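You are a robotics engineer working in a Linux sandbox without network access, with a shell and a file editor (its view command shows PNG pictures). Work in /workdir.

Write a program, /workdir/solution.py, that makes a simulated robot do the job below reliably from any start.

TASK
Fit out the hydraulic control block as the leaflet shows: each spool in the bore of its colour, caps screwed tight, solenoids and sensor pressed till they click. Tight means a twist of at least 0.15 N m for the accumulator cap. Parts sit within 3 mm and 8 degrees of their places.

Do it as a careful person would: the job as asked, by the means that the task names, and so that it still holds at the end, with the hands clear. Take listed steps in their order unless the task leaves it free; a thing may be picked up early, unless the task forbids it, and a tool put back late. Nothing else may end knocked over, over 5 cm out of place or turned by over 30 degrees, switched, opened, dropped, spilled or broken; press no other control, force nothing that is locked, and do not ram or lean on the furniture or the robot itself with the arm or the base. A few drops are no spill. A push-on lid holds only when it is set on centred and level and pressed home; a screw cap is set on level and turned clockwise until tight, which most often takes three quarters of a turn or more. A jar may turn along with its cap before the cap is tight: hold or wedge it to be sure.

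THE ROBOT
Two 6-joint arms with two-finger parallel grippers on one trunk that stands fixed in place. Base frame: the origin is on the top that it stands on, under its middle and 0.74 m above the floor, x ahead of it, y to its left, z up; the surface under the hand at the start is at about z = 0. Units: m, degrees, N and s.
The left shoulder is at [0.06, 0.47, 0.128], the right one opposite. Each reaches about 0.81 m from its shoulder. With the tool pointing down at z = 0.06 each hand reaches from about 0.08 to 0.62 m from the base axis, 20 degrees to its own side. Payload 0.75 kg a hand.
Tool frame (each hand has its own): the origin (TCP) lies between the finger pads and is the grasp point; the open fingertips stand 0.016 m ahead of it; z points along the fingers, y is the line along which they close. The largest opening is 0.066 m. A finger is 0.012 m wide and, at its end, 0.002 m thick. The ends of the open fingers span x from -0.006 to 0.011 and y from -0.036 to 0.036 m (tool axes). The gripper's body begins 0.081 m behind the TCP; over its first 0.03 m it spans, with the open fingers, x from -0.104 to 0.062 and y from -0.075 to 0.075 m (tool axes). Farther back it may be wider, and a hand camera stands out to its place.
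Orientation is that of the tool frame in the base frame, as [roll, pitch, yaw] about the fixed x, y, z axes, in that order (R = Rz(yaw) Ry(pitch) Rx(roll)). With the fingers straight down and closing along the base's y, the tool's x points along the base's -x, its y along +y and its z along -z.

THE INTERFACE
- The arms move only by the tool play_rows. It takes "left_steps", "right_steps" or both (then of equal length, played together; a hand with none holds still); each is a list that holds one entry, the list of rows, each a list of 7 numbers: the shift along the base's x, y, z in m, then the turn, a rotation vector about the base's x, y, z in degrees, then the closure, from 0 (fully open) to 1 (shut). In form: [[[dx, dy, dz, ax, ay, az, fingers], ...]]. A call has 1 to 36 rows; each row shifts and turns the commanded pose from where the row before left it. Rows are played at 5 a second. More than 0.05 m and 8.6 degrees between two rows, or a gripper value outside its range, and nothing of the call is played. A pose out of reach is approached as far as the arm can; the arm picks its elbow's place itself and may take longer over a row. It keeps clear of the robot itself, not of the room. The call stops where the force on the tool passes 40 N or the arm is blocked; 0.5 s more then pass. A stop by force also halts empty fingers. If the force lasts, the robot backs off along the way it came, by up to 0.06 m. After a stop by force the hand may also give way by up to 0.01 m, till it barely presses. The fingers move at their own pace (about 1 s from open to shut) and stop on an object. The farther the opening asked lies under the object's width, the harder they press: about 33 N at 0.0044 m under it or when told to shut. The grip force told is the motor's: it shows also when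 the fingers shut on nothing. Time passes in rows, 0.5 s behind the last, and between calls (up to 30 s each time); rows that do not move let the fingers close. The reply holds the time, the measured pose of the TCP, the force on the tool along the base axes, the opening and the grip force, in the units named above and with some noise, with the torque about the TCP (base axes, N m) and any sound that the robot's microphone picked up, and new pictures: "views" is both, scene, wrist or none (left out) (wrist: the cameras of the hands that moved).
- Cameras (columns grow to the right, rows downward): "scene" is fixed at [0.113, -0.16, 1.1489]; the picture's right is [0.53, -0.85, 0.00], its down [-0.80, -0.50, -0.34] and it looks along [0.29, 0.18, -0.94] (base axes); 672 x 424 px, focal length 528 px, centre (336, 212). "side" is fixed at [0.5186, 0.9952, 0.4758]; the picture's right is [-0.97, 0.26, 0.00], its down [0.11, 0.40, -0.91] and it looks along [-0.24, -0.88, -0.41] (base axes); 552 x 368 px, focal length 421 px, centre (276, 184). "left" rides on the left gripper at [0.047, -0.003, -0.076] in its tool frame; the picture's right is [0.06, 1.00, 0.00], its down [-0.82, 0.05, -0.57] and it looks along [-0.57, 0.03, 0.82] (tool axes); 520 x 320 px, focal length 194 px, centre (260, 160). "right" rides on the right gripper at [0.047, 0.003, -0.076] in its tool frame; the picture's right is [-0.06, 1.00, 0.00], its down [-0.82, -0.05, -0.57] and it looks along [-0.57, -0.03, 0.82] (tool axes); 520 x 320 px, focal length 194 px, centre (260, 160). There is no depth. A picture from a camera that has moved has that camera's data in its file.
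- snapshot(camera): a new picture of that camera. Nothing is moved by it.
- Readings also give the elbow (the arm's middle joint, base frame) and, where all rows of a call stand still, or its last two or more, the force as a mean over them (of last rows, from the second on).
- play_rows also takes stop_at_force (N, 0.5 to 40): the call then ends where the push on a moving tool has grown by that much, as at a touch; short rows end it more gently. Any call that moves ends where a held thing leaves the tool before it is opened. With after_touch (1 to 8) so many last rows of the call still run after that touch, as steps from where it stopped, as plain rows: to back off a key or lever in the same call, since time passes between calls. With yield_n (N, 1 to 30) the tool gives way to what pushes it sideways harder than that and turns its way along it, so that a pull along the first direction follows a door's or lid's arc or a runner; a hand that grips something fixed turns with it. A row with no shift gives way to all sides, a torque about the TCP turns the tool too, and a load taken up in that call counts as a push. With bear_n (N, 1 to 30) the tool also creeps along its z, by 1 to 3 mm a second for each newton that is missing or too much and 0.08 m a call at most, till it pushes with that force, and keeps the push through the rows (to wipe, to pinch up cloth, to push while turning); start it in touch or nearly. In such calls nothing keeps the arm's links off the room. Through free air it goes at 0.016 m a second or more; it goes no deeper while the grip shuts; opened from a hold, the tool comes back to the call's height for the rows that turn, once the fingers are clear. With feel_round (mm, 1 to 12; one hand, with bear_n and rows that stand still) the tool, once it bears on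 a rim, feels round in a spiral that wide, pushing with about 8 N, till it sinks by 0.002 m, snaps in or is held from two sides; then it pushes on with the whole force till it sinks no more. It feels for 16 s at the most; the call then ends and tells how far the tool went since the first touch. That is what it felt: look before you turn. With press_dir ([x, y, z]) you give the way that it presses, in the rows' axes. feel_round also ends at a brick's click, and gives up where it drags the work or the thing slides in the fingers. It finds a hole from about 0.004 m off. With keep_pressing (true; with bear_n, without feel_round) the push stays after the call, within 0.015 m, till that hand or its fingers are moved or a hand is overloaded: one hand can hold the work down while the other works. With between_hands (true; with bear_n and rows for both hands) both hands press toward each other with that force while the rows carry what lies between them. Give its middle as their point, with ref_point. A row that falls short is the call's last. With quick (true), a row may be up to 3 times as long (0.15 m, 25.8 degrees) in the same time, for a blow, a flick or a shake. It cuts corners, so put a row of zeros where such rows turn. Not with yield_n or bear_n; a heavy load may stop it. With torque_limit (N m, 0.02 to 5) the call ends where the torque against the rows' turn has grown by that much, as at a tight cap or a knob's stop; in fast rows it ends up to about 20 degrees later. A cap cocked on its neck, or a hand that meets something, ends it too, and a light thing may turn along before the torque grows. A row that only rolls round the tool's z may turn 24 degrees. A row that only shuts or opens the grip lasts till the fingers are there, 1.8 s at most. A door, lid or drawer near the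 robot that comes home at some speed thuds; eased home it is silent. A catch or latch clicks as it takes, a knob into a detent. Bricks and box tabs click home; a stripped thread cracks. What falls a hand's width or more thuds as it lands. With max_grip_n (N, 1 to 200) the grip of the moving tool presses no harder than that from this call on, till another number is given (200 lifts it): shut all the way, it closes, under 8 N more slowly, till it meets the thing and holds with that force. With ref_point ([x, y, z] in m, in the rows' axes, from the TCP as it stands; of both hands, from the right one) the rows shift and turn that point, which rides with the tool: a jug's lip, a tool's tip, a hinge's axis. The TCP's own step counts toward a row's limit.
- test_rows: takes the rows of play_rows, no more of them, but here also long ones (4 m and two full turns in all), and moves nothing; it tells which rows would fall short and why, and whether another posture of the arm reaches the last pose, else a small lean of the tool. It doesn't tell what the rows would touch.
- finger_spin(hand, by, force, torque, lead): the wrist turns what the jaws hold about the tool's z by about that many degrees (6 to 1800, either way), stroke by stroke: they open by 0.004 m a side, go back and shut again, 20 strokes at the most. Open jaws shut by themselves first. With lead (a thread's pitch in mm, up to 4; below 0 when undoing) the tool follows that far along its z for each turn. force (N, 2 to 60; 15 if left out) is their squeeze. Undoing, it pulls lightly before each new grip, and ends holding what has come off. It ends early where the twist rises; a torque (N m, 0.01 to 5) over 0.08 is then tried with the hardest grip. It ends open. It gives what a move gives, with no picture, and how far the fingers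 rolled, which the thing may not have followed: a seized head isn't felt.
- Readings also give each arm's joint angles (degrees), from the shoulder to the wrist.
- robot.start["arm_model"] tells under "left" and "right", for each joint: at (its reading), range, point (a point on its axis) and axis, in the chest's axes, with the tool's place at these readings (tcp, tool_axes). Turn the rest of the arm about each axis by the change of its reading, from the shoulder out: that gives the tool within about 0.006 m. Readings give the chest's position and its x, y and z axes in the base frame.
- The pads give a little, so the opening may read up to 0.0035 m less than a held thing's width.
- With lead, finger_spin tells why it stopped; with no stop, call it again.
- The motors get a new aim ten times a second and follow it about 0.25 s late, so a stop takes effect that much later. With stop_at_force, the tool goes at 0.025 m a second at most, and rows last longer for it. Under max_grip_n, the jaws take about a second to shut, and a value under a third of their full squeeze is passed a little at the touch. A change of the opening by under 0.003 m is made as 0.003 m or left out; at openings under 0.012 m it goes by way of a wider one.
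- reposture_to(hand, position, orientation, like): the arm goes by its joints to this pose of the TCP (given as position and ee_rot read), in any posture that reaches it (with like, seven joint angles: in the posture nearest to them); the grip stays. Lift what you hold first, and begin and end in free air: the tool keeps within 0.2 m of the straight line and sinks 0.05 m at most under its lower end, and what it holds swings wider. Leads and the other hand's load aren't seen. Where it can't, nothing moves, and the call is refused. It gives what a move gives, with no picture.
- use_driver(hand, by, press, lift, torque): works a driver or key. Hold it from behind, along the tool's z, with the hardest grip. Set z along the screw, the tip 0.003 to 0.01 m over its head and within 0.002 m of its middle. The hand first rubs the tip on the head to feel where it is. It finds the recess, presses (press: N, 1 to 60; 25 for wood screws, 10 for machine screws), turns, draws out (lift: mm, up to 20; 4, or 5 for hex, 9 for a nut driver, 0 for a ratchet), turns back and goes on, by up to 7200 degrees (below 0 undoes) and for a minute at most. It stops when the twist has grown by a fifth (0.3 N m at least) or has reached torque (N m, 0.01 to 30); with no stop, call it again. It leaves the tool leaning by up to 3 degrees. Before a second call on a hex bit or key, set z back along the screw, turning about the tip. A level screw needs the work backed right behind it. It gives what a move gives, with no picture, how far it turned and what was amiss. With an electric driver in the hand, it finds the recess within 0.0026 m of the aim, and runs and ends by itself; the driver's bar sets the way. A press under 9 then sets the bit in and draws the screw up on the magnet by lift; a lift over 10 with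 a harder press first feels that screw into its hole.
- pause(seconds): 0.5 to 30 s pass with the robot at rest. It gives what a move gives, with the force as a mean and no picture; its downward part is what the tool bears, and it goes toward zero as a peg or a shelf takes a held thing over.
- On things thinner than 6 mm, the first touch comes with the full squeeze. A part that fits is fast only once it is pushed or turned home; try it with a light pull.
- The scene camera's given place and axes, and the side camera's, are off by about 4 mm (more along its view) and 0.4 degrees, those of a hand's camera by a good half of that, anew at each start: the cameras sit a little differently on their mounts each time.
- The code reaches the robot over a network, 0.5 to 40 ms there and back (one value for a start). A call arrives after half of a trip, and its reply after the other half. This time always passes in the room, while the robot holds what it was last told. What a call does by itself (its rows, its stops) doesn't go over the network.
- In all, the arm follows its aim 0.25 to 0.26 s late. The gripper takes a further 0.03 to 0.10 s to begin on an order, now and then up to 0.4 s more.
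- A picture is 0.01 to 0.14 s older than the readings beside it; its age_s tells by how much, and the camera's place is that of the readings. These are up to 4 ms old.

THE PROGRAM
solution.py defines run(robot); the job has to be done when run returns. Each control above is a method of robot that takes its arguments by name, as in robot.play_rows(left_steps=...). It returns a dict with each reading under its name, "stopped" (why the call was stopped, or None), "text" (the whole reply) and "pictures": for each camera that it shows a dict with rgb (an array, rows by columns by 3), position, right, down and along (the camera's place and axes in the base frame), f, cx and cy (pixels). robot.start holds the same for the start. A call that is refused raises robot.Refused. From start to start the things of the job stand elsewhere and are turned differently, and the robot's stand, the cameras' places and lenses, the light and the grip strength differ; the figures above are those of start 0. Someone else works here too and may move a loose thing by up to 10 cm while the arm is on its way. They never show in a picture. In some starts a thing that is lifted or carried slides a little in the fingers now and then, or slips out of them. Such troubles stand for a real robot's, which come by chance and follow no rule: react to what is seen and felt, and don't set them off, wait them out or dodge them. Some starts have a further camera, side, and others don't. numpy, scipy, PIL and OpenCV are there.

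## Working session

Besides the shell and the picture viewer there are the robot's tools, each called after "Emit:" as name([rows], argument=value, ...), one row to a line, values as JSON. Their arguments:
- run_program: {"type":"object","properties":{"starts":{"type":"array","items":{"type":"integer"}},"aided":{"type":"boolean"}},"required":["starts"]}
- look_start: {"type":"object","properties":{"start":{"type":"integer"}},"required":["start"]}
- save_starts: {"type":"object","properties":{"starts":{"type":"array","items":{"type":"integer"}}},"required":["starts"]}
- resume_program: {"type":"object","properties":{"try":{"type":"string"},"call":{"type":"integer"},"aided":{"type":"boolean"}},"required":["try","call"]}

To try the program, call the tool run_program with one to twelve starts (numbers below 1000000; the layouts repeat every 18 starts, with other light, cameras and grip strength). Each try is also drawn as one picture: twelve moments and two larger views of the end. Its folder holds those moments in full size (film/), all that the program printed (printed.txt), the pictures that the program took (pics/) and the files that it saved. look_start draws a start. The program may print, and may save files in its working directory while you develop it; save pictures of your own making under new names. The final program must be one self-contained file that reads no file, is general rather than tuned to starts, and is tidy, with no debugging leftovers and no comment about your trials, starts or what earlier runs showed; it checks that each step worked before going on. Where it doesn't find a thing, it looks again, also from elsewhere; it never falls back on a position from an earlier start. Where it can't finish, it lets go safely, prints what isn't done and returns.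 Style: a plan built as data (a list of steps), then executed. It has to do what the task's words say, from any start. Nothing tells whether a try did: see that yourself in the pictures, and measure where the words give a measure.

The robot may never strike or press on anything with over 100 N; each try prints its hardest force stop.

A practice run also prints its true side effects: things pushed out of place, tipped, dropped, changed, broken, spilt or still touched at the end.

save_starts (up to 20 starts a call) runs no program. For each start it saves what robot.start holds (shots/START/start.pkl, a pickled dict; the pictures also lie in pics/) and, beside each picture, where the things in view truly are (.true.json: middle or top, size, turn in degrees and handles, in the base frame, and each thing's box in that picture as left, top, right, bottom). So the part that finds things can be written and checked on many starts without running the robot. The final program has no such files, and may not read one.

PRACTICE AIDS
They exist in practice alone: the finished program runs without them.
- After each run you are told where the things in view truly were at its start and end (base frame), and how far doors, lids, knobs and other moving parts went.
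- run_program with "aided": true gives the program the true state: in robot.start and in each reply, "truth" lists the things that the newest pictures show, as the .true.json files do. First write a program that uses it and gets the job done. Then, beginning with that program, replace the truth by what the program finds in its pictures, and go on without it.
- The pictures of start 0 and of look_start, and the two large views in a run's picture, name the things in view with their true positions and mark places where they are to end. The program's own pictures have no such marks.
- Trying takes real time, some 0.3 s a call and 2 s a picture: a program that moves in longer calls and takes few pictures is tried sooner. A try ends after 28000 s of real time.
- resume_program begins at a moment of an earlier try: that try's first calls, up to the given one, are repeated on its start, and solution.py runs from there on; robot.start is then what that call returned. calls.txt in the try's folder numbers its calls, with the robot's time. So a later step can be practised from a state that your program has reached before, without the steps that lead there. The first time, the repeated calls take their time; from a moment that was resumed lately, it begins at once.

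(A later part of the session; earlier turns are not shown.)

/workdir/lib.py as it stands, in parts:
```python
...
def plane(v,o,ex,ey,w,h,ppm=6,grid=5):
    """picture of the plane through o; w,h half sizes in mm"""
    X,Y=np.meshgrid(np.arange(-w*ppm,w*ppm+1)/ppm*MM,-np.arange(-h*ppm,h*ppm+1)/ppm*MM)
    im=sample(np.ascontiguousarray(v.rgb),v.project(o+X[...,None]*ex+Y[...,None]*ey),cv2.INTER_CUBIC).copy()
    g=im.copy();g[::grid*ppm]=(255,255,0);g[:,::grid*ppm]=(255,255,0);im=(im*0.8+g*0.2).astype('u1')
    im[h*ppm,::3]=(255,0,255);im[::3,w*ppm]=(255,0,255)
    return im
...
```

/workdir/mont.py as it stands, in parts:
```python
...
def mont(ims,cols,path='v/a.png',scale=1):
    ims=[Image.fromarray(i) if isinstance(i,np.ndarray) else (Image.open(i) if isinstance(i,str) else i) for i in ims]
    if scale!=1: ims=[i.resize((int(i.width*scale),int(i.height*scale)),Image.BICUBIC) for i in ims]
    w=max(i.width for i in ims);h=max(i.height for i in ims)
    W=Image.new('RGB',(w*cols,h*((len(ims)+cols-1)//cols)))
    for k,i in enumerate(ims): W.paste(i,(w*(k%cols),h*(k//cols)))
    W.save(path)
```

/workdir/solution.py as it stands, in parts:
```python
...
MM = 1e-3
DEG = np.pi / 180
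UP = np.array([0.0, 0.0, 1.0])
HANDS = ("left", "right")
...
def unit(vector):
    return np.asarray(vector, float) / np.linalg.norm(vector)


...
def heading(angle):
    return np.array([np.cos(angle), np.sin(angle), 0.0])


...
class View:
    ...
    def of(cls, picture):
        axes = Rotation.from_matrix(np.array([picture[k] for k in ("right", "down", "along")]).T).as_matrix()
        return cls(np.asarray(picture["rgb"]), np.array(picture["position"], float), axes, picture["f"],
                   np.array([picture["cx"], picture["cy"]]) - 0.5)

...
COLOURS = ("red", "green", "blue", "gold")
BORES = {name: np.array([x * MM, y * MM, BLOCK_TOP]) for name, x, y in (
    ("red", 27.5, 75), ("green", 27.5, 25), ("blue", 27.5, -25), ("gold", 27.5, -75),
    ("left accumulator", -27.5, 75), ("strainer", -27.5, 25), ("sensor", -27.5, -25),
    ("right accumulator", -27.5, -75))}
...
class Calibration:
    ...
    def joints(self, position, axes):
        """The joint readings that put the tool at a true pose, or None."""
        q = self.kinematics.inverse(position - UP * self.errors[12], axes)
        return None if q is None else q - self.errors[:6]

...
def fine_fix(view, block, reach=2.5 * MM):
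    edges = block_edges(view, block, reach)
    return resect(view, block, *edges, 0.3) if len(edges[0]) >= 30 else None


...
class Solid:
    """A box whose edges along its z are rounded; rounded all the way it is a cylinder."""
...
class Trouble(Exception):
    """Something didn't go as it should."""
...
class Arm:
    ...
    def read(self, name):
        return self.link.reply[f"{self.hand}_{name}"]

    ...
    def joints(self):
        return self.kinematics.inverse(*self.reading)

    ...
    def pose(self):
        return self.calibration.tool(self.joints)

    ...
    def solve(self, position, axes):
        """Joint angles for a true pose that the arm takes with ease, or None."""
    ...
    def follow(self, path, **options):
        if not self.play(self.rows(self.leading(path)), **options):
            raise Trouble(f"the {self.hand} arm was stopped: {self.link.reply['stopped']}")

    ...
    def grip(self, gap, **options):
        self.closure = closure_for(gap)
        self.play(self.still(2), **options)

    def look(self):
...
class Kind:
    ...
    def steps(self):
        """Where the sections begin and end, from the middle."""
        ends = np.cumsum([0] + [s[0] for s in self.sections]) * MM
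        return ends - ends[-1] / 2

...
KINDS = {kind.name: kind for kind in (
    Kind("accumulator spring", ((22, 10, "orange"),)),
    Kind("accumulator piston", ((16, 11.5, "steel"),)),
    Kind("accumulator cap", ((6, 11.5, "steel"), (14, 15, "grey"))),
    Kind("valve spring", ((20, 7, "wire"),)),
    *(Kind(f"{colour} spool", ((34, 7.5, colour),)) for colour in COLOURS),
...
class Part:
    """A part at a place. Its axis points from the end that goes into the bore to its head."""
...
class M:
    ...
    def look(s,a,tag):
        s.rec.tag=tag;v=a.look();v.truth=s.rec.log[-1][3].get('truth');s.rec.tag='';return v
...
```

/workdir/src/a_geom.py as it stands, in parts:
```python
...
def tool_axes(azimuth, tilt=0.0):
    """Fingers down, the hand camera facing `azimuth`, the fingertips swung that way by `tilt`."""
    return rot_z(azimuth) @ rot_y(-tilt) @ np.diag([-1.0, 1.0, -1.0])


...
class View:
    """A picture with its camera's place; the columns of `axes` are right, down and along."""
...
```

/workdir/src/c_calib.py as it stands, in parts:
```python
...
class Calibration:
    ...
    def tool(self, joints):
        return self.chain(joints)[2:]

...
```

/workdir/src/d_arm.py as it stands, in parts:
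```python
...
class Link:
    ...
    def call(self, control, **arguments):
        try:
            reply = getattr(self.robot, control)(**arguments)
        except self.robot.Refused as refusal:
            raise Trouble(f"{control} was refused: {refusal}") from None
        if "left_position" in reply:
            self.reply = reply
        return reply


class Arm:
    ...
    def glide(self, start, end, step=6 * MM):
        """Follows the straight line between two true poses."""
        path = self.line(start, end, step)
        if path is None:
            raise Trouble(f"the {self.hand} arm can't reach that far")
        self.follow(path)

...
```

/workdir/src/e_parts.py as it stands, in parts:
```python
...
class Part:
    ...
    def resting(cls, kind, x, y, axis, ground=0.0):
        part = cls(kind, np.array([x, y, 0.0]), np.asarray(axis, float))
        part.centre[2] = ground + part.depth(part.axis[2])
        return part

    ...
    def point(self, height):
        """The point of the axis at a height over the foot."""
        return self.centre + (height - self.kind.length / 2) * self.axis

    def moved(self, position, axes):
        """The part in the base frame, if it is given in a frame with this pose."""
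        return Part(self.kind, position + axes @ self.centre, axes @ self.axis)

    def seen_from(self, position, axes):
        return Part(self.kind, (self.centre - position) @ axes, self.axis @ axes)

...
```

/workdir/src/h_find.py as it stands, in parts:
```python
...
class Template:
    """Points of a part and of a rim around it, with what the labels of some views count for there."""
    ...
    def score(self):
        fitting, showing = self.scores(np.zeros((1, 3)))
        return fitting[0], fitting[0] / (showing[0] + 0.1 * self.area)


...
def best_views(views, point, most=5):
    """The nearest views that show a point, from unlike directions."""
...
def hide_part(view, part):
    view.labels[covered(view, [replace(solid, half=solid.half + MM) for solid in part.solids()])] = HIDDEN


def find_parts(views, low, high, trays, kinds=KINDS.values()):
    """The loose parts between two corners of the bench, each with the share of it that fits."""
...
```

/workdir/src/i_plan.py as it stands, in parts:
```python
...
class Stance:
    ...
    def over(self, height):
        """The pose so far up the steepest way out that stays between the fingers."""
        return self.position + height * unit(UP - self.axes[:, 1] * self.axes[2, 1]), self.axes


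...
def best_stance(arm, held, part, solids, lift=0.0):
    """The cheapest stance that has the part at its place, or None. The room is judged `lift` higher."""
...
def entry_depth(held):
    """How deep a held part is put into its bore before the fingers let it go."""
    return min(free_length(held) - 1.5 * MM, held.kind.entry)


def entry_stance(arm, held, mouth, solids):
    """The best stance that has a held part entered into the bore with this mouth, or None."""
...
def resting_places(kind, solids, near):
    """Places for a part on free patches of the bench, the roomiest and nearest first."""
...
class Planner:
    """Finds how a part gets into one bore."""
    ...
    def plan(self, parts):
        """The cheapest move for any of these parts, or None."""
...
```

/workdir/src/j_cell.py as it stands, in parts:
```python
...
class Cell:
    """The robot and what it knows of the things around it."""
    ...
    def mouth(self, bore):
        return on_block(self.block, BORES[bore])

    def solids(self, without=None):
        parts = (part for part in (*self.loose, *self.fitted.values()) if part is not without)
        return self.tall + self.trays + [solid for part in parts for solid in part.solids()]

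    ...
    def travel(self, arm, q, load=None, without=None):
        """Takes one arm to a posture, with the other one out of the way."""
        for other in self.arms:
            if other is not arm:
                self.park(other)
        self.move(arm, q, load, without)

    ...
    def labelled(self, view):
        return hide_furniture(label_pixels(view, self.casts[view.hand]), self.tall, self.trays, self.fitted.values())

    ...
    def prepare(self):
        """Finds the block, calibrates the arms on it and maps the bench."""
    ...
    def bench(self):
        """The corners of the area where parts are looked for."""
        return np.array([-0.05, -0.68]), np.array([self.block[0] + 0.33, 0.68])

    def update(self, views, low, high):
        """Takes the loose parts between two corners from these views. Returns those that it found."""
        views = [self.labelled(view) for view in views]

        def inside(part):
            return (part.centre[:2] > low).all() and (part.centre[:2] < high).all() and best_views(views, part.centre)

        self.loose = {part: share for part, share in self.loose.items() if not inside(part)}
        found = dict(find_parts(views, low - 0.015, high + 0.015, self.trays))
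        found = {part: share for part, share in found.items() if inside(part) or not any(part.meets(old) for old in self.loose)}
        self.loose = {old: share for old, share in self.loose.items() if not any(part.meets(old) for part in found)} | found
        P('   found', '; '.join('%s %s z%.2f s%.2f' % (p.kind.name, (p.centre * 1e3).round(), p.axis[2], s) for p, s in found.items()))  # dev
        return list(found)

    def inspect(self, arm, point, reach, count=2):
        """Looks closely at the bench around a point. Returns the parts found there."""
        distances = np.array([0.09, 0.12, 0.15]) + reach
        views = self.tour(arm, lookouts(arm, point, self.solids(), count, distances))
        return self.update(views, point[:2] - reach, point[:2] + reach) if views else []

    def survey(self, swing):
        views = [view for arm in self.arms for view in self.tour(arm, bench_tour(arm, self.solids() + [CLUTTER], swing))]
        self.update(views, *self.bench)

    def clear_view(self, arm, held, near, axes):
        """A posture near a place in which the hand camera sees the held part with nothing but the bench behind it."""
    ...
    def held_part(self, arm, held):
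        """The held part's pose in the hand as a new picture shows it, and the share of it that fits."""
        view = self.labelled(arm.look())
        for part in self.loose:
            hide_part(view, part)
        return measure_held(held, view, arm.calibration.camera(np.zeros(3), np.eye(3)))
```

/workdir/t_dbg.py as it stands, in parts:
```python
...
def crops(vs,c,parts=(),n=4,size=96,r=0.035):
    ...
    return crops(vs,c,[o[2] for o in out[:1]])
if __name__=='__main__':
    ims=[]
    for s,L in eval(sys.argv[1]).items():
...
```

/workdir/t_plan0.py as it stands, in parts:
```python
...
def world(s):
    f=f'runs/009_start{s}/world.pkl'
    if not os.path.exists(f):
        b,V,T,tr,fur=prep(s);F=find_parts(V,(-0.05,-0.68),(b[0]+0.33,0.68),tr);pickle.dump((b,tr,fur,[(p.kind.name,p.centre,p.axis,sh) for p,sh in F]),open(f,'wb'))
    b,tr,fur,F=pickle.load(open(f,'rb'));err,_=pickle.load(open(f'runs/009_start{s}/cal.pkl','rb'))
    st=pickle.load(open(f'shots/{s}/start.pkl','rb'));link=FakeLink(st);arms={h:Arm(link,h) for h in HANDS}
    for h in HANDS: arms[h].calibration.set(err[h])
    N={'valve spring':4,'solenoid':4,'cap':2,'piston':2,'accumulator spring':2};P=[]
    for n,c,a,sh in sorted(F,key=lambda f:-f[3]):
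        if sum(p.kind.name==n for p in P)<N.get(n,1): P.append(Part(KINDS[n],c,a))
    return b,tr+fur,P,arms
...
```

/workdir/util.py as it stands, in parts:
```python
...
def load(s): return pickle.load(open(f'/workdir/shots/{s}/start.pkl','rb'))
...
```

```bash
cd /workdir && python3 - <<'E'
s=open('src/j_cell.py').read()
a=s.index("        views = [self.labelled(view) for view in views]\n\n        def inside");b=s.index("        P('   found'")
s=s[:a]+'''        views = [self.labelled(view) for view in views]
        self.loose = {part: share for part, share in self.loose.items()
                      if not ((part.centre[:2] > low) & (part.centre[:2] < high)).all() or not best_views(views, part.centre)}
        for view, part in product(views, self.loose):
            hide_part(view, part)
        found = dict(find_parts(views, low - 0.01, high + 0.01, self.trays))
        self.loose.update(found)
'''+s[b:]
open('src/j_cell.py','w').write(s)
E
cat > src/k_job.py <<'E'

# ---------------------------------------------------------------- the job

ACCUMULATORS = ("left accumulator", "right accumulator")
# The leaflet's steps: what is done, with which part, at which bore.
PLAN = (
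    *(("drop in", "accumulator spring", bore) for bore in ACCUMULATORS),
    *(("drop in", "piston", bore) for bore in ACCUMULATORS),
    *((action, "cap", bore) for bore in ACCUMULATORS for action in ("set on", "screw tight")),
    *(("drop in", "valve spring", bore) for bore in COLOURS),
    *(("drop in", f"{bore} spool", bore) for bore in COLOURS),
    *((action, "solenoid", bore) for bore in COLOURS for action in ("set on", "press home")),
    ("drop in", "strainer", "strainer"),
    *((action, "sensor", "sensor") for action in ("set on", "press home")))
APPROACH = 35 * MM


class Job:
    """Carries out the steps of a plan."""

    def __init__(self, robot, plan):
        self.cell, self.steps = Cell(robot), list(plan)
        self.actions = {"drop in": self.drop_in, "set on": self.set_on, "screw tight": self.screw_tight, "press home": self.press_home}

    def candidates(self, kind):
        """The likeliest loose parts of a kind, no more than the plan still needs."""
        needed = sum(name == kind.name and action in ("drop in", "set on") for action, name, _ in self.steps)
        return sorted((part for part in self.cell.loose if part.kind == kind), key=self.cell.loose.get)[-needed:]

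    def choose(self, kind, bore):
        """The way to go on with a part of this kind that has just been seen from close by."""
        cell, seen, surveys = self.cell, [], 0
        for _ in range(10):
            planner = Planner(cell.arms, kind, cell.mouth(bore), cell.solids)
            move = planner.plan(seen) or planner.plan([part for part in self.candidates(kind) if part not in seen])
            P('  plan', move and (move.take.arm.hand, (move.part.centre * 1e3).round(), lean_of(move.take.held), round(move.cost, 1), move.rest and move.rest.centre))  # dev
            if move is None:
                surveys += 1
                if surveys > 2:
                    break
                cell.survey(surveys * 10 * DEG)
                seen = []
            elif move.part in seen:
                return move
            else:
                seen = self.find_again(move.take.arm, move.part)
        raise Trouble(f"no {kind.name} was found that a hand can take")

    def find_again(self, arm, part):
        """The parts of its kind that show where a part was. If none does, the bench around is searched."""
        seen = [other for other in self.cell.inspect(arm, part.centre, 0.035) if other.kind == part.kind]
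        self.cell.loose.pop(part, None)
        if not seen:
            self.cell.inspect(arm, part.centre, 0.13, 5)
        return seen

    def pick(self, part, take):
        """Takes a part from the bench. Returns its pose in the hand, or None if it wasn't where it had been seen."""
        cell, arm = self.cell, take.arm
        arm.grip(take.gap)
        cell.travel(arm, arm.solve(*take.over(APPROACH)))
        share = Template(part, [cell.labelled(arm.look())]).score()[1]
        P('  last look %.2f' % share)  # dev
        if share < 0.2:
            return None
        arm.glide(take.over(APPROACH), take.over(0))
        held, short = part.seen_from(*arm.pose), arm.pose[0][2] - take.position[2]
        if short < 4 * MM:
            arm.grip(0)
        P('  grip: miss', (arm.pose[0] - take.position) * 1e3, 'gap', arm.gap)  # dev
        if not self.holds(arm, part.kind):
            arm.grip(take.gap)
            arm.glide(take.over(0), take.over(APPROACH))
            return None
        del cell.loose[part]
        arm.glide(take.over(0), take.over(APPROACH))
        return Part(part.kind, held.centre * [1, 0, 1], unit(held.axis * [1, 0, 1]))

    @staticmethod
    def holds(arm, kind):
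        return arm.closure == 1 and -4 * MM < arm.gap - kind.width < 1.5 * MM

    def measured(self, arm, held, stance):
        """Carries a part near to where it is to go and looks how it sits in the hand."""
        q = self.cell.clear_view(arm, held, stance.position, stance.axes)
        if q is not None:
            self.cell.travel(arm, q, held)
        part, share = self.cell.held_part(arm, held)
        P('  held', held.centre * 1e3, lean_of(held), '->', part.centre * 1e3, lean_of(part), part.axis[1].round(2), 's%.2f' % share, truth_in_hand(arm, part))  # dev
        return part if share > 0.2 else held

    def set_down(self, arm, held, rest=None):
        """Lays a held part on the bench, at the given place if that can be done."""
        cell, kind = self.cell, held.kind
        axes = [UP] * (not kind.lies) + [heading(a) for a in np.arange(0, 360, 30) * DEG]
        spots = resting_places(kind, cell.solids(), arm.pose[0] * [1, 1, 0])[:12]
        for rest in [rest] * (rest is not None) + [Part.resting(kind, *spot[:2], axis) for axis in axes for spot in spots]:
            stance = best_stance(arm, held, rest, cell.solids())
            if stance is not None:
                held = self.measured(arm, held, stance)
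                stance = best_stance(arm, held, rest, cell.solids())
            if stance is not None:
                cell.travel(arm, arm.solve(*stance.over(APPROACH)), held)
                arm.glide(stance.over(APPROACH), stance.over(0.5 * MM))
                arm.grip(stance.gap)
                arm.glide(stance.over(0.5 * MM), stance.over(APPROACH))
                cell.loose[rest] = 1.0
                return
        raise Trouble(f"there is no place to lay the {kind.name} down")

    def fetch(self, kind, bore):
        """Brings a part into a hand so that it can go into the bore. Returns the stance for that."""
        cell = self.cell
        for _ in range(8):
            move = self.choose(kind, bore)
            arm, held = move.take.arm, self.pick(move.part, move.take)
            if held is None:
                continue
            stance = None if move.rest else entry_stance(arm, held, cell.mouth(bore), cell.solids())
            if stance is not None:
                held = self.measured(arm, held, stance)
                stance = entry_stance(arm, held, cell.mouth(bore), cell.solids())
            if stance is not None:
                return stance
            self.set_down(arm, held, move.rest)
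        raise Trouble(f"no {kind.name} could be taken")

    def enter(self, stance, bore):
        """Puts the foot of a held part into a bore. Tells whether it went in."""
        arm, held, depth = stance.arm, stance.held, entry_depth(stance.held)
        shift = np.zeros(3)

        def foot():
            return held.moved(*arm.pose).point(0) - self.cell.mouth(bore)

        def at(height):
            return stance.position + shift + UP * (depth + height), stance.axes

        self.cell.travel(arm, arm.solve(*at(20 * MM)), held)
        P('  hover', lean_of(held), 'depth %.1f' % (depth * 1e3), block_check(self.cell, arm, bore))  # dev
        arm.glide(at(20 * MM), at(3 * MM))
        for _ in range(3):
            miss = foot() * [1, 1, 0]
            P('   over', foot() * 1e3)  # dev
            if np.linalg.norm(miss) < 0.8 * MM:
                break
            arm.glide(at(3 * MM), at(10 * MM))
            shift = shift - 0.6 * miss
            arm.glide(at(10 * MM), at(3 * MM))
        height = 3 * MM
        for goal in sorted({min(depth, 5 * MM), depth}):
            arm.glide(at(height), at(-goal), 3 * MM)
            height = -goal
            P('   down', goal * 1e3, foot() * 1e3, arm.read('ft_force'))  # dev
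            for radius in (1.2 * MM, 2.2 * MM):
                if foot()[2] > 2 * MM - goal:
                    position, axes = at(height - MM)
                    circle = [position + radius * heading(a) for a in np.arange(0, 361, 60) * DEG] + [position]
                    arm.follow([arm.calibration.joints(point, axes) for point in circle])
                    P('   wiggle', foot() * 1e3, arm.read('ft_force'))  # dev
            if foot()[2] > 2.5 * MM - goal:
                return False
        return True

    def insert(self, kind, bore):
        """Fetches a part and enters it. Returns the stance that it is still held in."""
        stance = self.fetch(kind, bore)
        for _ in range(4):
            if self.enter(stance, bore):
                return stance
            arm = stance.arm
            arm.glide(arm.pose, stance.over(APPROACH))
            held = self.measured(arm, stance.held, stance)
            stance = entry_stance(arm, held, self.cell.mouth(bore), self.cell.solids())
            if stance is None:
                self.set_down(arm, held)
                stance = self.fetch(kind, bore)
        raise Trouble(f"the {kind.name} doesn't go into its bore")

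    def drop_in(self, kind, bore):
        stance = self.insert(kind, bore)
        arm = stance.arm
        arm.grip(stance.gap)
        arm.grip(0)
        P('  after', arm.gap)  # dev
        arm.grip(stance.gap)
        arm.glide(arm.pose, stance.over(APPROACH + 0.01))
        P('  truth', truth_near(arm, self.cell.mouth(bore)))  # dev

    def set_on(self, kind, bore):
        stance = self.insert(kind, bore)
        arm = stance.arm
        self.cell.fitted[bore] = stance.held.moved(*arm.pose)
        arm.grip(stance.gap)
        arm.glide(arm.pose, stance.over(APPROACH + 0.01))
        P('  truth', truth_near(arm, self.cell.mouth(bore)))  # dev

    def screw_tight(self, kind, bore):
        pass

    def press_home(self, kind, bore):
        pass

    def work(self):
        while self.steps:
            action, name, bore = self.steps[0]
            checkpoint(self)  # dev
            self.actions[action](KINDS[name], bore)
            self.steps.pop(0)
E
cat > dev.py <<'E'

# ======== dev only
import pickle, base64, zlib, traceback
np.set_printoptions(precision=2,suppress=True,linewidth=200)
STATE=None;DEVPLAN=None
class Rec:
    """wraps the robot and logs all calls"""
    def __init__(s,robot): s.r=robot; s.start=robot.start; s.Refused=robot.Refused; s.log=[]; s.states={}
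    def __getattr__(s,n):
        def f(**k):
            r=getattr(s.r,n)(**k)
            s.log.append((n,'',k,{**r,'pictures':{c:{a:b for a,b in p.items() if a!='rgb'} for c,p in r.get('pictures',{}).items()}}))
            ex={a:b for a,b in r.items() if not a.startswith(('left_','right_','chest','left joints','right joints')) and a not in('text','pictures','truth','time_s','camera') and b}
            if ex and n!='snapshot': P('     !',n,str(ex)[:400])
            return r
        return f
    def save(s): pickle.dump((s.start,s.log),open('log.pkl','wb'));pickle.dump(s.states,open('states.pkl','wb'))
OUT=None;REC=None;T0=time.time()
def P(*a):
    global OUT
    OUT=OUT or open('out.txt','w');print('%4d'%len(REC.log),*a,file=OUT,flush=True)
def lean_of(h): return round(float(np.degrees(np.arctan2(-h.axis[0],-h.axis[2]))),1)
def last_truth(): return next((r.get('truth') for n,_,_,r in REC.log[::-1] if n=='snapshot'),None) or []
def truth_in_hand(arm,h):
    p,R=arm.pose;T=[t for t in last_truth() if h.kind.name in t['name']]
    if not T: return ''
    t=min(T,key=lambda t:np.linalg.norm(t['centre']-p));return 'true %s tilt %s (mine %.0f)'%((np.array(t['centre'])-p)@R*1e3,t.get('tilt'),np.degrees(np.arccos((R@h.axis)[2])))
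def truth_near(arm,x):
    arm.look();return [(t['name'],((np.array(t['centre'])-x)*1e3).round(1).tolist(),t.get('tilt')) for t in last_truth() if 'centre' in t and np.hypot(*(t['centre']-x)[:2])<0.025]
def block_check(cell,arm,bore):
    v=arm.look();f=fine_fix(v,cell.block)
    if f is None: return 'no fix'
    b=v.position+v.axes@f.axes.T@(BORES[bore]-f.position);return 'fix %d %s'%(f.points,(b-cell.mouth(bore))*1e3)
def dump(job):
    c=job.cell;so=lambda s:(s.centre,s.axes,s.half,s.rounding);pa=lambda p:(p.kind.name,p.centre,p.axis)
    return dict(steps=list(job.steps),block=c.block,tall=[so(s) for s in c.tall],trays=[so(s) for s in c.trays],casts=c.casts,loose=[(pa(p),s) for p,s in c.loose.items()],
      fitted={b:pa(p) for b,p in c.fitted.items()},arms=[(a.calibration.errors,a.calibration.mount,a.command,a.closure,dict(a.kinematics.__dict__)) for a in c.arms],cams=list(c.link.robot.start['pictures']))
def restore(job,d):
    c=job.cell;pa=lambda p:Part(KINDS[p[0]],*p[1:])
    job.steps=d['steps'];c.block=d['block'];c.tall=[Solid(*s) for s in d['tall']];c.trays=[Solid(*s) for s in d['trays']];c.casts=d['casts'];c.margin=12*MM
    c.loose={pa(p):s for p,s in d['loose']};c.fitted={b:pa(p) for b,p in d['fitted'].items()}
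    for a,(e,m,cmd,cl,k) in zip(c.arms,d['arms']): a.kinematics.__dict__.update(k);a.calibration.set(e);a.calibration.mount=m;a.command=cmd;a.closure=cl
def checkpoint(job):
    REC.states[len(REC.log)]=dump(job);P('==',job.steps[0],'t%.0f real%.0f'%(job.cell.link.reply['time_s'],time.time()-T0));REC.save()
def run(robot):
    global REC
    REC=Rec(robot)
    if STATE:
        d,s0=pickle.loads(zlib.decompress(base64.b64decode(STATE)));REC.start={**s0,**{k:v for k,v in robot.start.items() if k not in('pictures','arm_model')}}
    try:
        job=Job(REC,DEVPLAN or PLAN)
        if STATE: restore(job,d);job.steps=list(DEVPLAN or job.steps)
        else: job.cell.prepare()
        experiment(job)
    except Exception: P(traceback.format_exc()[-1200:]);print('EXC')
    finally: REC.save()
def experiment(job): job.work()
E
cat > build.py <<'E'
"""build.py [--final] [--from RUN CALL] tails..."""
import sys,glob,pickle,base64,zlib,numpy as np
a=sys.argv[1:];src=''.join(open(f).read() for f in sorted(glob.glob('src/*.py')))
if a[:1]==['--final']: src=''.join(l for l in src.splitlines(True) if not l.rstrip().endswith('# dev'))
else:
    src+=open('dev.py').read()
    if a[:1]==['--from']:
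        d=pickle.load(open(f'runs/{a[1]}/states.pkl','rb'))[int(a[2])];s0=pickle.load(open(f'runs/{a[1]}/log.pkl','rb'))[0]
        s0={'arm_model':s0['arm_model'],'pictures':{c:{**p,'rgb':np.zeros((2,2,3),'u1')} for c,p in s0['pictures'].items()}}
        src+='STATE=%r\n'%base64.b64encode(zlib.compress(pickle.dumps((d,s0))));a=a[3:]
    for f in a: src+=open(f).read()
open('solution.py','w').write(src)
compile(src,'solution.py','exec')
E
cat > x1.py <<'E'
DEVPLAN=[s for s in PLAN if s[2]=='left accumulator' and s[0]!='screw tight']+[s for s in PLAN if s[2]=='red' and s[0]!='press home']+[s for s in PLAN if s[1] in('strainer','sensor') and s[0]!='press home']
E
python3 build.py x1.py
```

```text
(no output)
```

Emit:
run_program(starts=[0], aided=true)

```text
start 0: the program ran to its end; ended at 380 s after 228 calls; force stops 0; side effects: hb cap0 is still touched; picture: runs/015_start0/film.png
truly, at the start (base frame, m): valve spring middle [0.432, 0.517, 0.01], turned 69.0 degrees; red spool middle [0.507, 0.418, 0.017], turned -40.0 degrees; valve spring middle [0.618, 0.271, 0.01], turned -29.0 degrees; green spool middle [0.274, 0.301, 0.017], turned 58.0 degrees; valve spring middle [0.192, 0.188, 0.01], turned -171.0 degrees; blue spool middle [0.356, 0.541, 0.017], turned 148.0 degrees; valve spring middle [0.271, 0.145, 0.01], turned 42.0 degrees; gold spool middle [0.252, 0.025, 0.017], turned -82.0 degrees; accumulator spring middle [0.303, 0.184, 0.011], turned 165.0 degrees; accumulator piston middle [0.14, 0.287, 0.008], turned 96.0 degrees; accumulator spring middle [0.549, 0.456, 0.011], turned 24.0 degrees; accumulator piston middle [0.253, 0.512, 0.008], turned -50.0 degrees; oil strainer middle [0.469, -0.399, 0.018],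 turned 177.0 degrees; shift solenoid middle [0.186, 0.069, 0.014], turned 36.0 degrees; shift solenoid middle [0.148, -0.062, 0.014], turned 132.0 degrees; shift solenoid middle [0.48, -0.139, 0.014], turned -106.0 degrees
truly, at the end (base frame, m): valve spring middle [0.432, 0.517, 0.01], turned 69.0 degrees; red spool middle [0.507, 0.418, 0.017], turned -40.0 degrees; valve spring middle [0.618, 0.271, 0.01], turned -29.0 degrees; green spool middle [0.274, 0.301, 0.017], turned 58.0 degrees; valve spring middle [0.192, 0.188, 0.01], turned -171.0 degrees; blue spool middle [0.356, 0.541, 0.017], turned 148.0 degrees; valve spring middle [0.271, 0.145, 0.01], turned 42.0 degrees; gold spool middle [0.252, 0.025, 0.017], turned -82.0 degrees; accumulator spring middle [0.353, 0.126, 0.041], turned 165.0 degrees; accumulator piston middle [0.14, 0.287, 0.008], turned 96.0 degrees; accumulator spring middle [0.549, 0.456, 0.011], turned 24.0 degrees; accumulator piston middle [0.353, 0.125, 0.06], turned -103.0 degrees; oil strainer middle [0.469, -0.399, 0.018], turned 177.0 degrees; shift solenoid middle [0.186, 0.069, 0.014], turned 36.0 degrees; shift solenoid middle [0.148, -0.062, 0.014], turned 132.0 degrees; shift solenoid middle [0.48, -0.139, 0.014], turned -106.0 degrees
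EXC
```

```bash
cd /workdir && cut -c1-330 runs/015_start0/out.txt
```

```text
  55 cal [0.38 0.05 0.  ] 24 [1.2  1.99 2.67 2.27 1.33 2.38 2.18 1.84 0.93 0.9  1.71 1.7  1.35 0.93 1.09 1.12 1.53 0.94 2.77 1.29 1.   1.81 0.95 1.3 ]
 124    found solenoid [149. -65.  14.] z0.00 s0.61; accumulator spring [302. 182.  11.] z1.00 s0.86; solenoid [ 481. -142.   14.] z0.00 s0.59; red spool [504. 415.  18.] z1.00 s0.88; solenoid [186.  66.  14.] z-0.01 s0.57; cap [ 520. -223.    9.] z1.00 s0.64; accumulator spring [547. 454.  11.] z1.00 s0.85; sensor [497. 118.   
 124 == ('drop in', 'accumulator spring', 'left accumulator') t165 real285
 124   plan ('left', array([302., 182.,  11.]), -0.0, np.float64(0.0), None)
 128    found accumulator spring [302. 182.  11.] z1.00 s0.84
 128   plan ('left', array([302., 182.,  11.]), -0.0, np.float64(0.0), None)
 131   last look 0.81
 133   grip: miss [-0.2  -0.19 -1.11] gap 0.019
 136   held [ 2.91  0.   14.79] -0.0 -> [ 2.61 -0.07 14.79] -0.1 -0.0 s0.78 true [ 3.42  2.56 14.04] tilt 1 (mine 0)
 138   hover -0.1 depth 8.3 fix 95 [ 0.02 -0.04  0.22]
 139    over [ 0.13 -0.15  2.64]
 140    down 5.0 [ 0.4   0.8  -3.95] [-2.3, 2.0, -1.6]
 141    down 8.285345413244675 [ 0.41  0.05 -8.35] [-2.9, 1.5, -1.5]
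 143   after 0.0
 146   truth [('accumulator spring', [2.5, 3.9, -35.0], 0)]
 146 == ('drop in', 'piston', 'left accumulator') t233 real371
 146   plan ('left', array([251., 509.,   8.]), -0.0, np.float64(0.0), None)
 151    found piston [251. 508.   8.] z1.00 s0.59
 151   plan ('left', array([251., 508.,   8.]), -0.0, np.float64(0.0), None)
 154   last look 0.45
 156   grip: miss [ 1.16  0.29 -0.11] gap 0.0217
 159   held [ 4.52 -0.   16.18] 0.1 -> [ 3.86 -0.09 16.31] 0.1 -0.0 s0.28 true [ 4.64  3.08 15.84] tilt 1 (mine 0)
 161   hover 0.1 depth 6.8 fix 103 [-0.1  -0.12  0.41]
 162    over [-0.26  0.95  2.24]
 164    over [ 0.79 -0.07  3.03]
 165    down 5.0 [ 0.63  0.36 -5.18] [-2.8, 1.7, -1.9]
 166    down 6.769157342324757 [ 1.09  0.32 -6.37] [-3.3, 3.2, -2.2]
 168   after 0.0
 171   truth [('accumulator spring', [1.5, 3.9, -35.0], 0), ('accumulator piston', [1.5, 2.9, -16.0], 0)]
 171 == ('set on', 'cap', 'left accumulator') t282 real446
 171   plan ('right', array([ 520., -223.,    9.]), 30.0, np.float64(0.5), None)
 176    found cap [ 521. -223.    8.] z1.00 s0.73
 176   plan ('right', array([ 521., -223.,    8.]), 30.0, np.float64(0.6), None)
 179   last look 0.74
 181   grip: miss [0.65 0.86 2.11] gap 0.0289
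 184   held [ 5.02 -0.   17.87] 30.2 -> [ 3.57 -0.22 18.26] 45.2 -0.01 s0.51 
 186   hover 45.2 depth 5.0 fix 100 [-0.01 -0.22  0.19]
 187    over [ 0.45 -0.45  2.36]
 188    down 5.0 [ 1.55  1.44 -0.07] [-0.6, -2.0, 1.9]
 189    wiggle [ 1.44  0.28 -0.23] [-0.1, 0.2, 2.6]
 190    wiggle [ 1.77 -0.27 -0.12] [-0.3, -0.3, 0.9]
 193   held [ 3.57 -0.22 18.26] 45.2 -> [ 2.75 -0.29 18.26] 45.5 0.0 s0.52 
 195   hover 45.5 depth 5.0 fix 99 [ 0.16 -0.12  0.07]
 196    over [ 0.64 -1.94  2.23]
 198    over [-0.73 -0.18  2.76]
 199    down 5.0 [0.69 2.01 0.55] [2.0, 5.6, 2.1]
 200    wiggle [0.84 1.   0.21] [-2.4, -3.5, 2.0]
 201    wiggle [ 0.95 -0.29  0.74] [-0.4, -1.8, -0.6]
 204   held [ 2.75 -0.29 18.26] 45.5 -> [ 2.46 -0.27 18.3 ] 45.6 -0.0 s0.49 
 206   hover 45.6 depth 5.0 fix 101 [ 0.18 -0.25  0.11]
 207    over [ 0.84 -1.86  2.8 ]
 209    over [-1.25  0.71  3.29]
 211    over [ 0.14 -1.19  2.1 ]
 214    down 5.0 [0.41 2.41 0.9 ] [1.0, 3.8, 1.4]
 215    wiggle [0.93 1.9  0.68] [-1.5, -4.5, 0.2]
 216    wiggle [1.12 0.93 1.01] [0.7, 1.6, 1.1]
 219   held [ 2.46 -0.27 18.3 ] 45.6 -> [ 2.32 -0.15 18.3 ] 45.8 0.0 s0.51 
 221   hover 45.8 depth 5.0 fix 100 [ 0.06 -0.25  0.16]
 222    over [-0.27 -0.46  4.88]
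 223    down 5.0 [0.7  0.86 0.62] [2.0, 6.2, 3.7]
 224    wiggle [0.65 0.25 0.75] [0.5, -0.3, 0.2]
 225    wiggle [0.81 0.25 0.61] [-0.8, -3.1, 1.1]
 228   held [ 2.32 -0.15 18.3 ] 45.8 -> [ 2.28 -0.   18.3 ] 46.1 0.0 s0.48 
 228 Traceback (most recent call last):
  File "solution.py", line 1773, in run
    experiment(job)
    ~~~~~~~~~~^^^^^
  File "solution.py", line 1776, in experiment
    def experiment(job): job.work()
                         ~~~~~~~~^^
  File "solution.py", line 1718, in work
    self.actions[action](KINDS[name], bore)
    ~~~~~~~~~~~~~~~~~~~~^^^^^^^^^^^^^^^^^^^
  File "solution.py", line 1701, in set_on
    stance = self.insert(kind, bore)
  File "solution.py", line 1688, in insert
    raise Trouble(f"the {kind.name} doesn't go into its bore")
<run_path>.Trouble: the cap doesn't go into its bore
```

```bash
cd /workdir && ls runs/015_start0/pics | tail -30 | tr '\n' ' '; cat > rl.py <<'E'
"""offline helpers for runs made with dev.py"""
exec(open('/workdir/t_dbg.py').read().split("if __name__=='__main__':\n    ims")[0])
exec(open('/workdir/dev.py').read().split("def run(robot)")[0])
from PIL import Image
def P(*a): print(*a)
class Run:
    def __init__(s,name):
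        s.dir=glob.glob(f'/workdir/runs/{name}*')[0];s.start,s.log=pickle.load(open(s.dir+'/log.pkl','rb'));s.states=pickle.load(open(s.dir+'/states.pkl','rb'))
        s.files=sorted(glob.glob(s.dir+'/pics/*.png'))
    def job(s,call):
        class R: start=s.start;Refused=KeyError
        j=Job(R,PLAN);k=max([k for k in s.states if k<=call] or [min(s.states)]);restore(j,s.states[k]);j.cell.link.reply=s.reply(call);return j
    def reply(s,call): return next((r for n,_,_,r in s.log[:call][::-1] if 'left_position' in r),s.start)
    def snaps(s,a=0,b=9999): return [i+1 for i,(n,_,k,r) in enumerate(s.log) if n=='snapshot' and k['camera'] in HANDS and a<=i+1<=b]
    def pic(s,call):
        h=s.log[call-1][2]['camera'];o=[i for i in s.snaps() if s.log[i-1][2]['camera']==h];F=[f for f in s.files if f.endswith(f'_{h}.png')]
        F.sort(key=lambda f:int(f.split('/')[-1].split('_')[0]));return np.array(Image.open(F[len(F)-len(o)+o.index(call)]).convert('RGB'))
    def view(s,call,job=None):
        j=job or s.job(call);n,_,k,r=s.log[call-1];h=k['camera'];a=j.cell.arms[HANDS.index(h)];j.cell.link.reply=s.reply(call)
        j.cell.link.call=lambda *x,**y:{'pictures':{h:{**r['pictures'][h],'rgb':s.pic(call)}}}
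        v=j.cell.labelled(a.look());v.arm=a;v.job=j;v.truth=r.get('truth');return v
E
cat > t1.py <<'E'
exec(open('rl.py').read())
R=Run('015');ims=[]
for c in R.snaps(170,200):
    v=R.view(c);p,A=v.arm.calibration.tool(v.joints);k=KINDS['cap']
    if c<180: pt=Part(k,np.array([.521,-.223,.008]),UP);ims+=crops([v],pt.centre,[pt],1,200,0.03)
    else:
        l=30*DEG;pt=Part(k,np.array([.00502,0,.01787]),UP@tool_axes(0,l)).moved(p,A);p2=Part(k,np.array([.00357,0,.01826]),UP@tool_axes(0,45*DEG)).moved(p,A)
        ims+=crops([v],pt.centre,[pt],1,200,0.03)
mont(ims,6)
E
python3 t1.py
```

```text
187_left.json 187_left.png 189_left.json 189_left.png 200_left.json 200_left.png 203_right.json 203_right.png 205_right.json 205_right.png 209_right.json 209_right.png 215_right.json 215_right.png 217_right.json 217_right.png 224_right.json 224_right.png 227_right.json 227_right.png 236_right.json 236_right.png 238_right.json 238_right.png 252_right.json 252_right.png 255_right.json 255_right.png 262_right.json 262_right.png 
```

View /workdir/v/a.png

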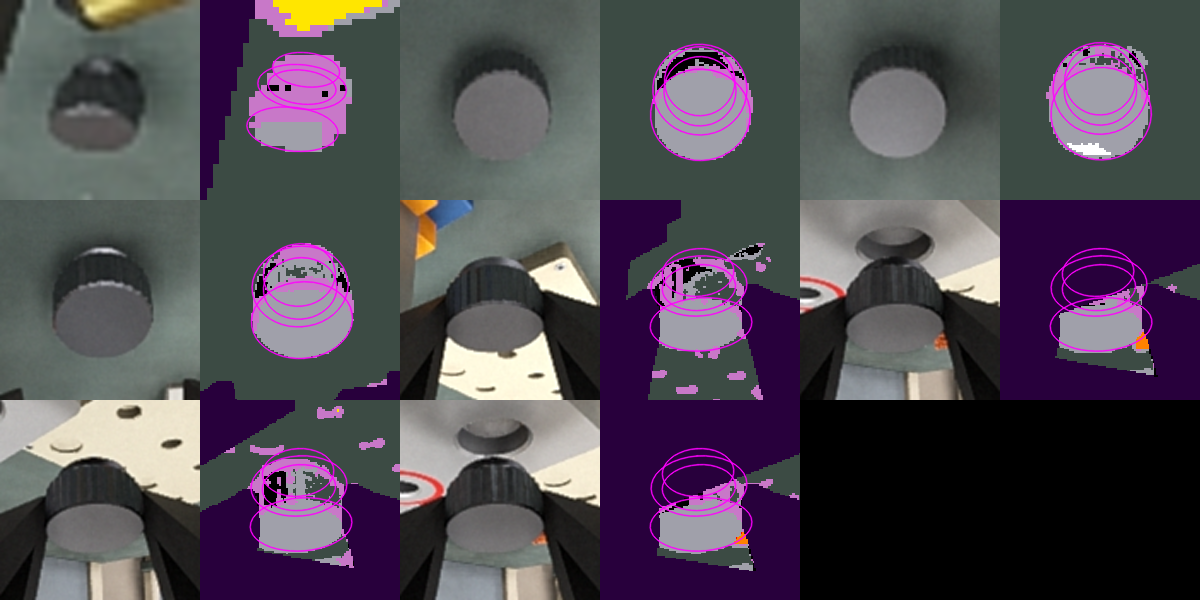

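```bash
cd /workdir && cat > t1.py <<'E'
exec(open('rl.py').read())
R=Run('015')
for c in R.snaps(170,228):
    T=R.log[c-1][3]['truth'];print(c,len(T),[(t['name'],t.get('centre'),t.get('size'),t.get('tilt')) for t in T if 'spool' not in t['name'] and 'spring' not in t['name'] and 'solen' not in t['name'] and 'piston' not in t['name'] and 'strainer' not in t['name']])
E
python3 t1.py | cut -c1-420; grep -l -i '"name": "[a-z ]*\(cap\|plug\|cover\)' shots/*/pics/*.true.json | head -3; cat shots/*/pics/*.true.json | grep -o '"name": "[^"]*"' | sort | uniq -c
```

```text
171 16 []
174 16 []
176 16 []
179 16 []
184 16 []
186 16 []
193 16 []
195 16 []
204 16 []
206 16 []
219 16 []
221 16 []
228 16 []
shots/5/pics/000_left.true.json
shots/5/pics/000_right.true.json
shots/5/pics/000_scene.true.json
      4 "name": "accumulator cap"
    144 "name": "accumulator piston"
    144 "name": "accumulator spring"
     72 "name": "blue spool"
     72 "name": "gold spool"
     72 "name": "green spool"
     72 "name": "oil strainer"
     72 "name": "red spool"
    228 "name": "shift solenoid"
    272 "name": "valve spring"
```

```bash
cd /workdir && python3 - <<'E'
import json
for t in json.load(open('shots/5/pics/000_scene.true.json'))['things']:
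    if t['name'] in('accumulator cap','shift solenoid','oil strainer'): print(t)
E
cat > t1.py <<'E'
exec(open('rl.py').read())
R=Run('015');ims=[]
for c in (171,184,193,195,204,228):
    v=R.view(c);p,A=v.arm.calibration.tool(v.joints);k=KINDS['cap']
    pt=Part(k,np.array([.521,-.223,.008]),UP) if c<180 else Part(k,np.array([.00502,0,.01787]),UP@tool_axes(0,30*DEG)).moved(p,A)
    s=unit(pt.centre-v.position);ex=unit(np.cross(s,pt.axis));ims.append(plane(v,pt.centre,ex,np.cross(ex,s),22,22,9))
    print(c,np.degrees(np.arccos(-s@pt.axis)))
mont(ims,3)
E
python3 t1.py
```

```text
{'name': 'oil strainer', 'centre': [0.444, -0.231, 0.018], 'size': [0.019, 0.019, 0.036], 'yaw': -37.0, 'tilt': 0, 'foot_top_z': [0.0, 0.036], 'box': [485, 159, 496, 169]}
{'name': 'shift solenoid', 'centre': [0.162, -0.217, 0.018], 'size': [0.028, 0.028, 0.053], 'yaw': -150.0, 'tilt': 109, 'foot_top_z': [-0.007, 0.042], 'box': [452, 258, 468, 279]}
{'name': 'shift solenoid', 'centre': [0.266, -0.37, 0.018], 'size': [0.028, 0.028, 0.053], 'yaw': -100.0, 'tilt': 76, 'foot_top_z': [-0.003, 0.039]}
{'name': 'shift solenoid', 'centre': [0.157, -0.168, 0.014], 'size': [0.028, 0.028, 0.053], 'yaw': -136.0, 'tilt': 90, 'foot_top_z': [-0.006, 0.033], 'box': [430, 257, 450, 273]}
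{'name': 'shift solenoid', 'centre': [0.321, -0.1, 0.014], 'size': [0.028, 0.028, 0.053], 'yaw': -119.0, 'tilt': 90, 'foot_top_z': [-0.006, 0.033], 'box': [421, 188, 438, 206]}
{'name': 'accumulator cap', 'centre': [0.504, -0.28, 0.01], 'size': [0.03, 0.03, 0.02], 'yaw': -169.0, 'tilt': 0, 'foot_top_z': [0.0, 0.02], 'box': [507, 141, 520, 154]}
171 64.1729976923485
184 54.3288426330889
193 54.32884263308889
195 54.328842633088904
204 54.328842633088904
228 54.32884263308889
```

View /workdir/v/a.png

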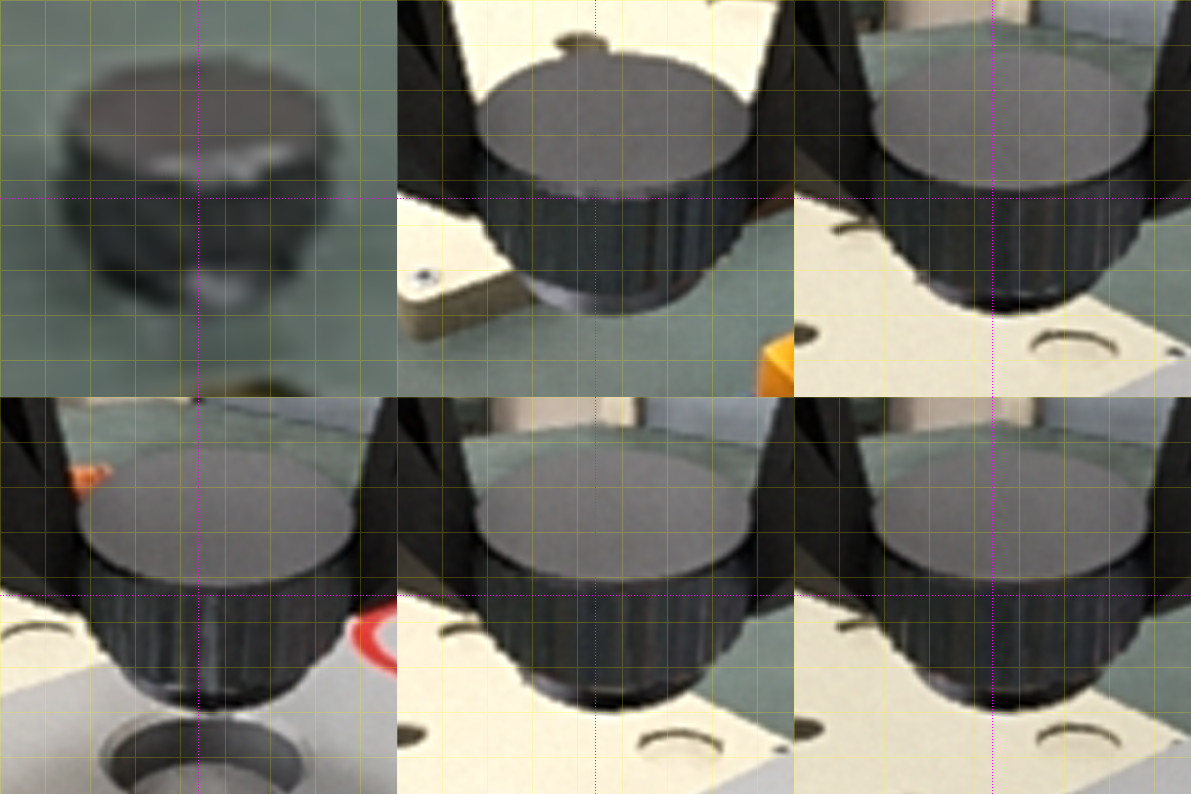

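```bash
cd /workdir && cat > t1.py <<'E'
exec(open('rl.py').read())
R=Run('015');ims=[]
for a in R.job(200).cell.arms: print(a.hand,a.calibration.errors[:6]/DEG,a.calibration.errors[6:9]*1e3,a.calibration.errors[9:12]/DEG,a.calibration.mount[0]*1e3)
for c in (128,131,136,176,179,184):
    v=R.view(c);p,A=v.arm.calibration.tool(v.joints)
    ims.append(plane(v,p+A@[0.009,0,0.016],A[:,1],A@[0.8,0,0.6],40,12,7));print(c,v.hand,v.gap)
mont(ims,2)
E
python3 t1.py
```

```text
left [-0.76  0.14  0.07  1.66  0.64 -0.57] [-2.35 -0.8   1.03] [ 0.1  -0.07 -0.03] [ 46.6   -3.64 -75.69]
right [ 1.33  0.28  0.37 -4.18 -0.83 -2.12] [ 1.05 -2.65 -2.87] [0.05 0.   0.  ] [ 47.25   1.56 -75.  ]
128 left 0.0659
131 left 0.0331
136 left 0.019
176 right 0.0659
179 right 0.0429
184 right 0.0289
```

View /workdir/v/a.png

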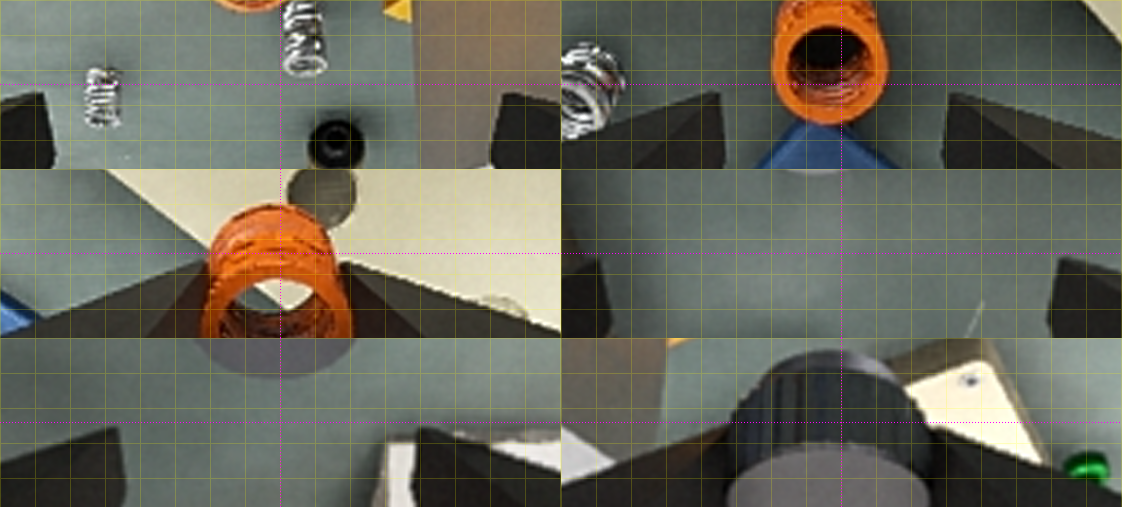

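```bash
cd /workdir && cat > t1.py <<'E'
exec(open('rl.py').read())
R=Run('015')
def rel(r,pic,h):
    A=Rotation.from_euler('xyz',r[h+'_ee_rot'],True).as_matrix();v=View.of({**pic,'rgb':0});return np.r_[A.T@(v.position-r[h+'_position'])*1e3,Rotation.from_matrix(A.T@v.axes).as_euler('xyz',True)]
for h in HANDS:
    print(h,'start',rel(R.start,R.start['pictures'][h],h))
    X=np.array([rel(R.reply(c),R.log[c-1][3]['pictures'][h],h) for c in R.snaps() if R.log[c-1][2]['camera']==h]);print(X.mean(0),X.std(0),len(X))
print({k:v for k,v in R.start['pictures']['left'].items() if k!='rgb'});print(R.log[R.snaps()[0]-1][3].keys())
for s in range(6):
    st=pickle.load(open(f'shots/{s}/start.pkl','rb'));print(s,*[rel(st,st['pictures'][h],h) for h in HANDS])
E
python3 t1.py
```

```text
left start [ 46.6   -3.64 -75.69 -35.14  -0.02  86.6 ]
[ 46.58  -3.15 -75.45 -35.16  -0.02  86.58] [0.5  0.5  0.25 0.06 0.07 0.04] 41
right start [ 47.25   1.56 -75.   -35.16  -0.07  93.46]
[ 48.01   2.23 -75.3  -35.12  -0.07  93.41] [0.66 0.61 0.51 0.06 0.04 0.03] 41
{'position': array([0.26, 0.17, 0.32]), 'right': array([-0.06,  1.  ,  0.01]), 'down': array([0.82, 0.04, 0.57]), 'along': array([ 0.57,  0.04, -0.82]), 'f': 194.3, 'cx': 260.0, 'cy': 160.0, 'age_s': 0.014}
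dict_keys(['stopped', 'text', 'taken', 'truth', 'pictures'])
0 [ 46.6   -3.64 -75.69 -35.14  -0.02  86.6 ] [ 47.25   1.56 -75.   -35.16  -0.07  93.46]
1 [ 46.25  -3.16 -75.54 -35.16  -0.    86.59] [ 46.72   1.9  -74.9  -35.13   0.09  93.55]
2 [ 46.13  -3.34 -75.41 -34.96   0.02  86.55] [ 46.46   1.41 -75.02 -35.01   0.01  93.4 ]
3 [ 48.03  -3.04 -75.6  -34.99   0.01  86.59] [ 48.12   3.39 -74.71 -35.01   0.    93.4 ]
4 [ 46.92  -2.02 -75.39 -35.17  -0.14  86.59] [ 46.15   3.66 -74.95 -35.18  -0.11  93.47]
5 [ 46.53  -3.47 -75.5  -35.19  -0.08  86.65] [ 46.65   2.07 -74.83 -35.19  -0.1   93.52]
```

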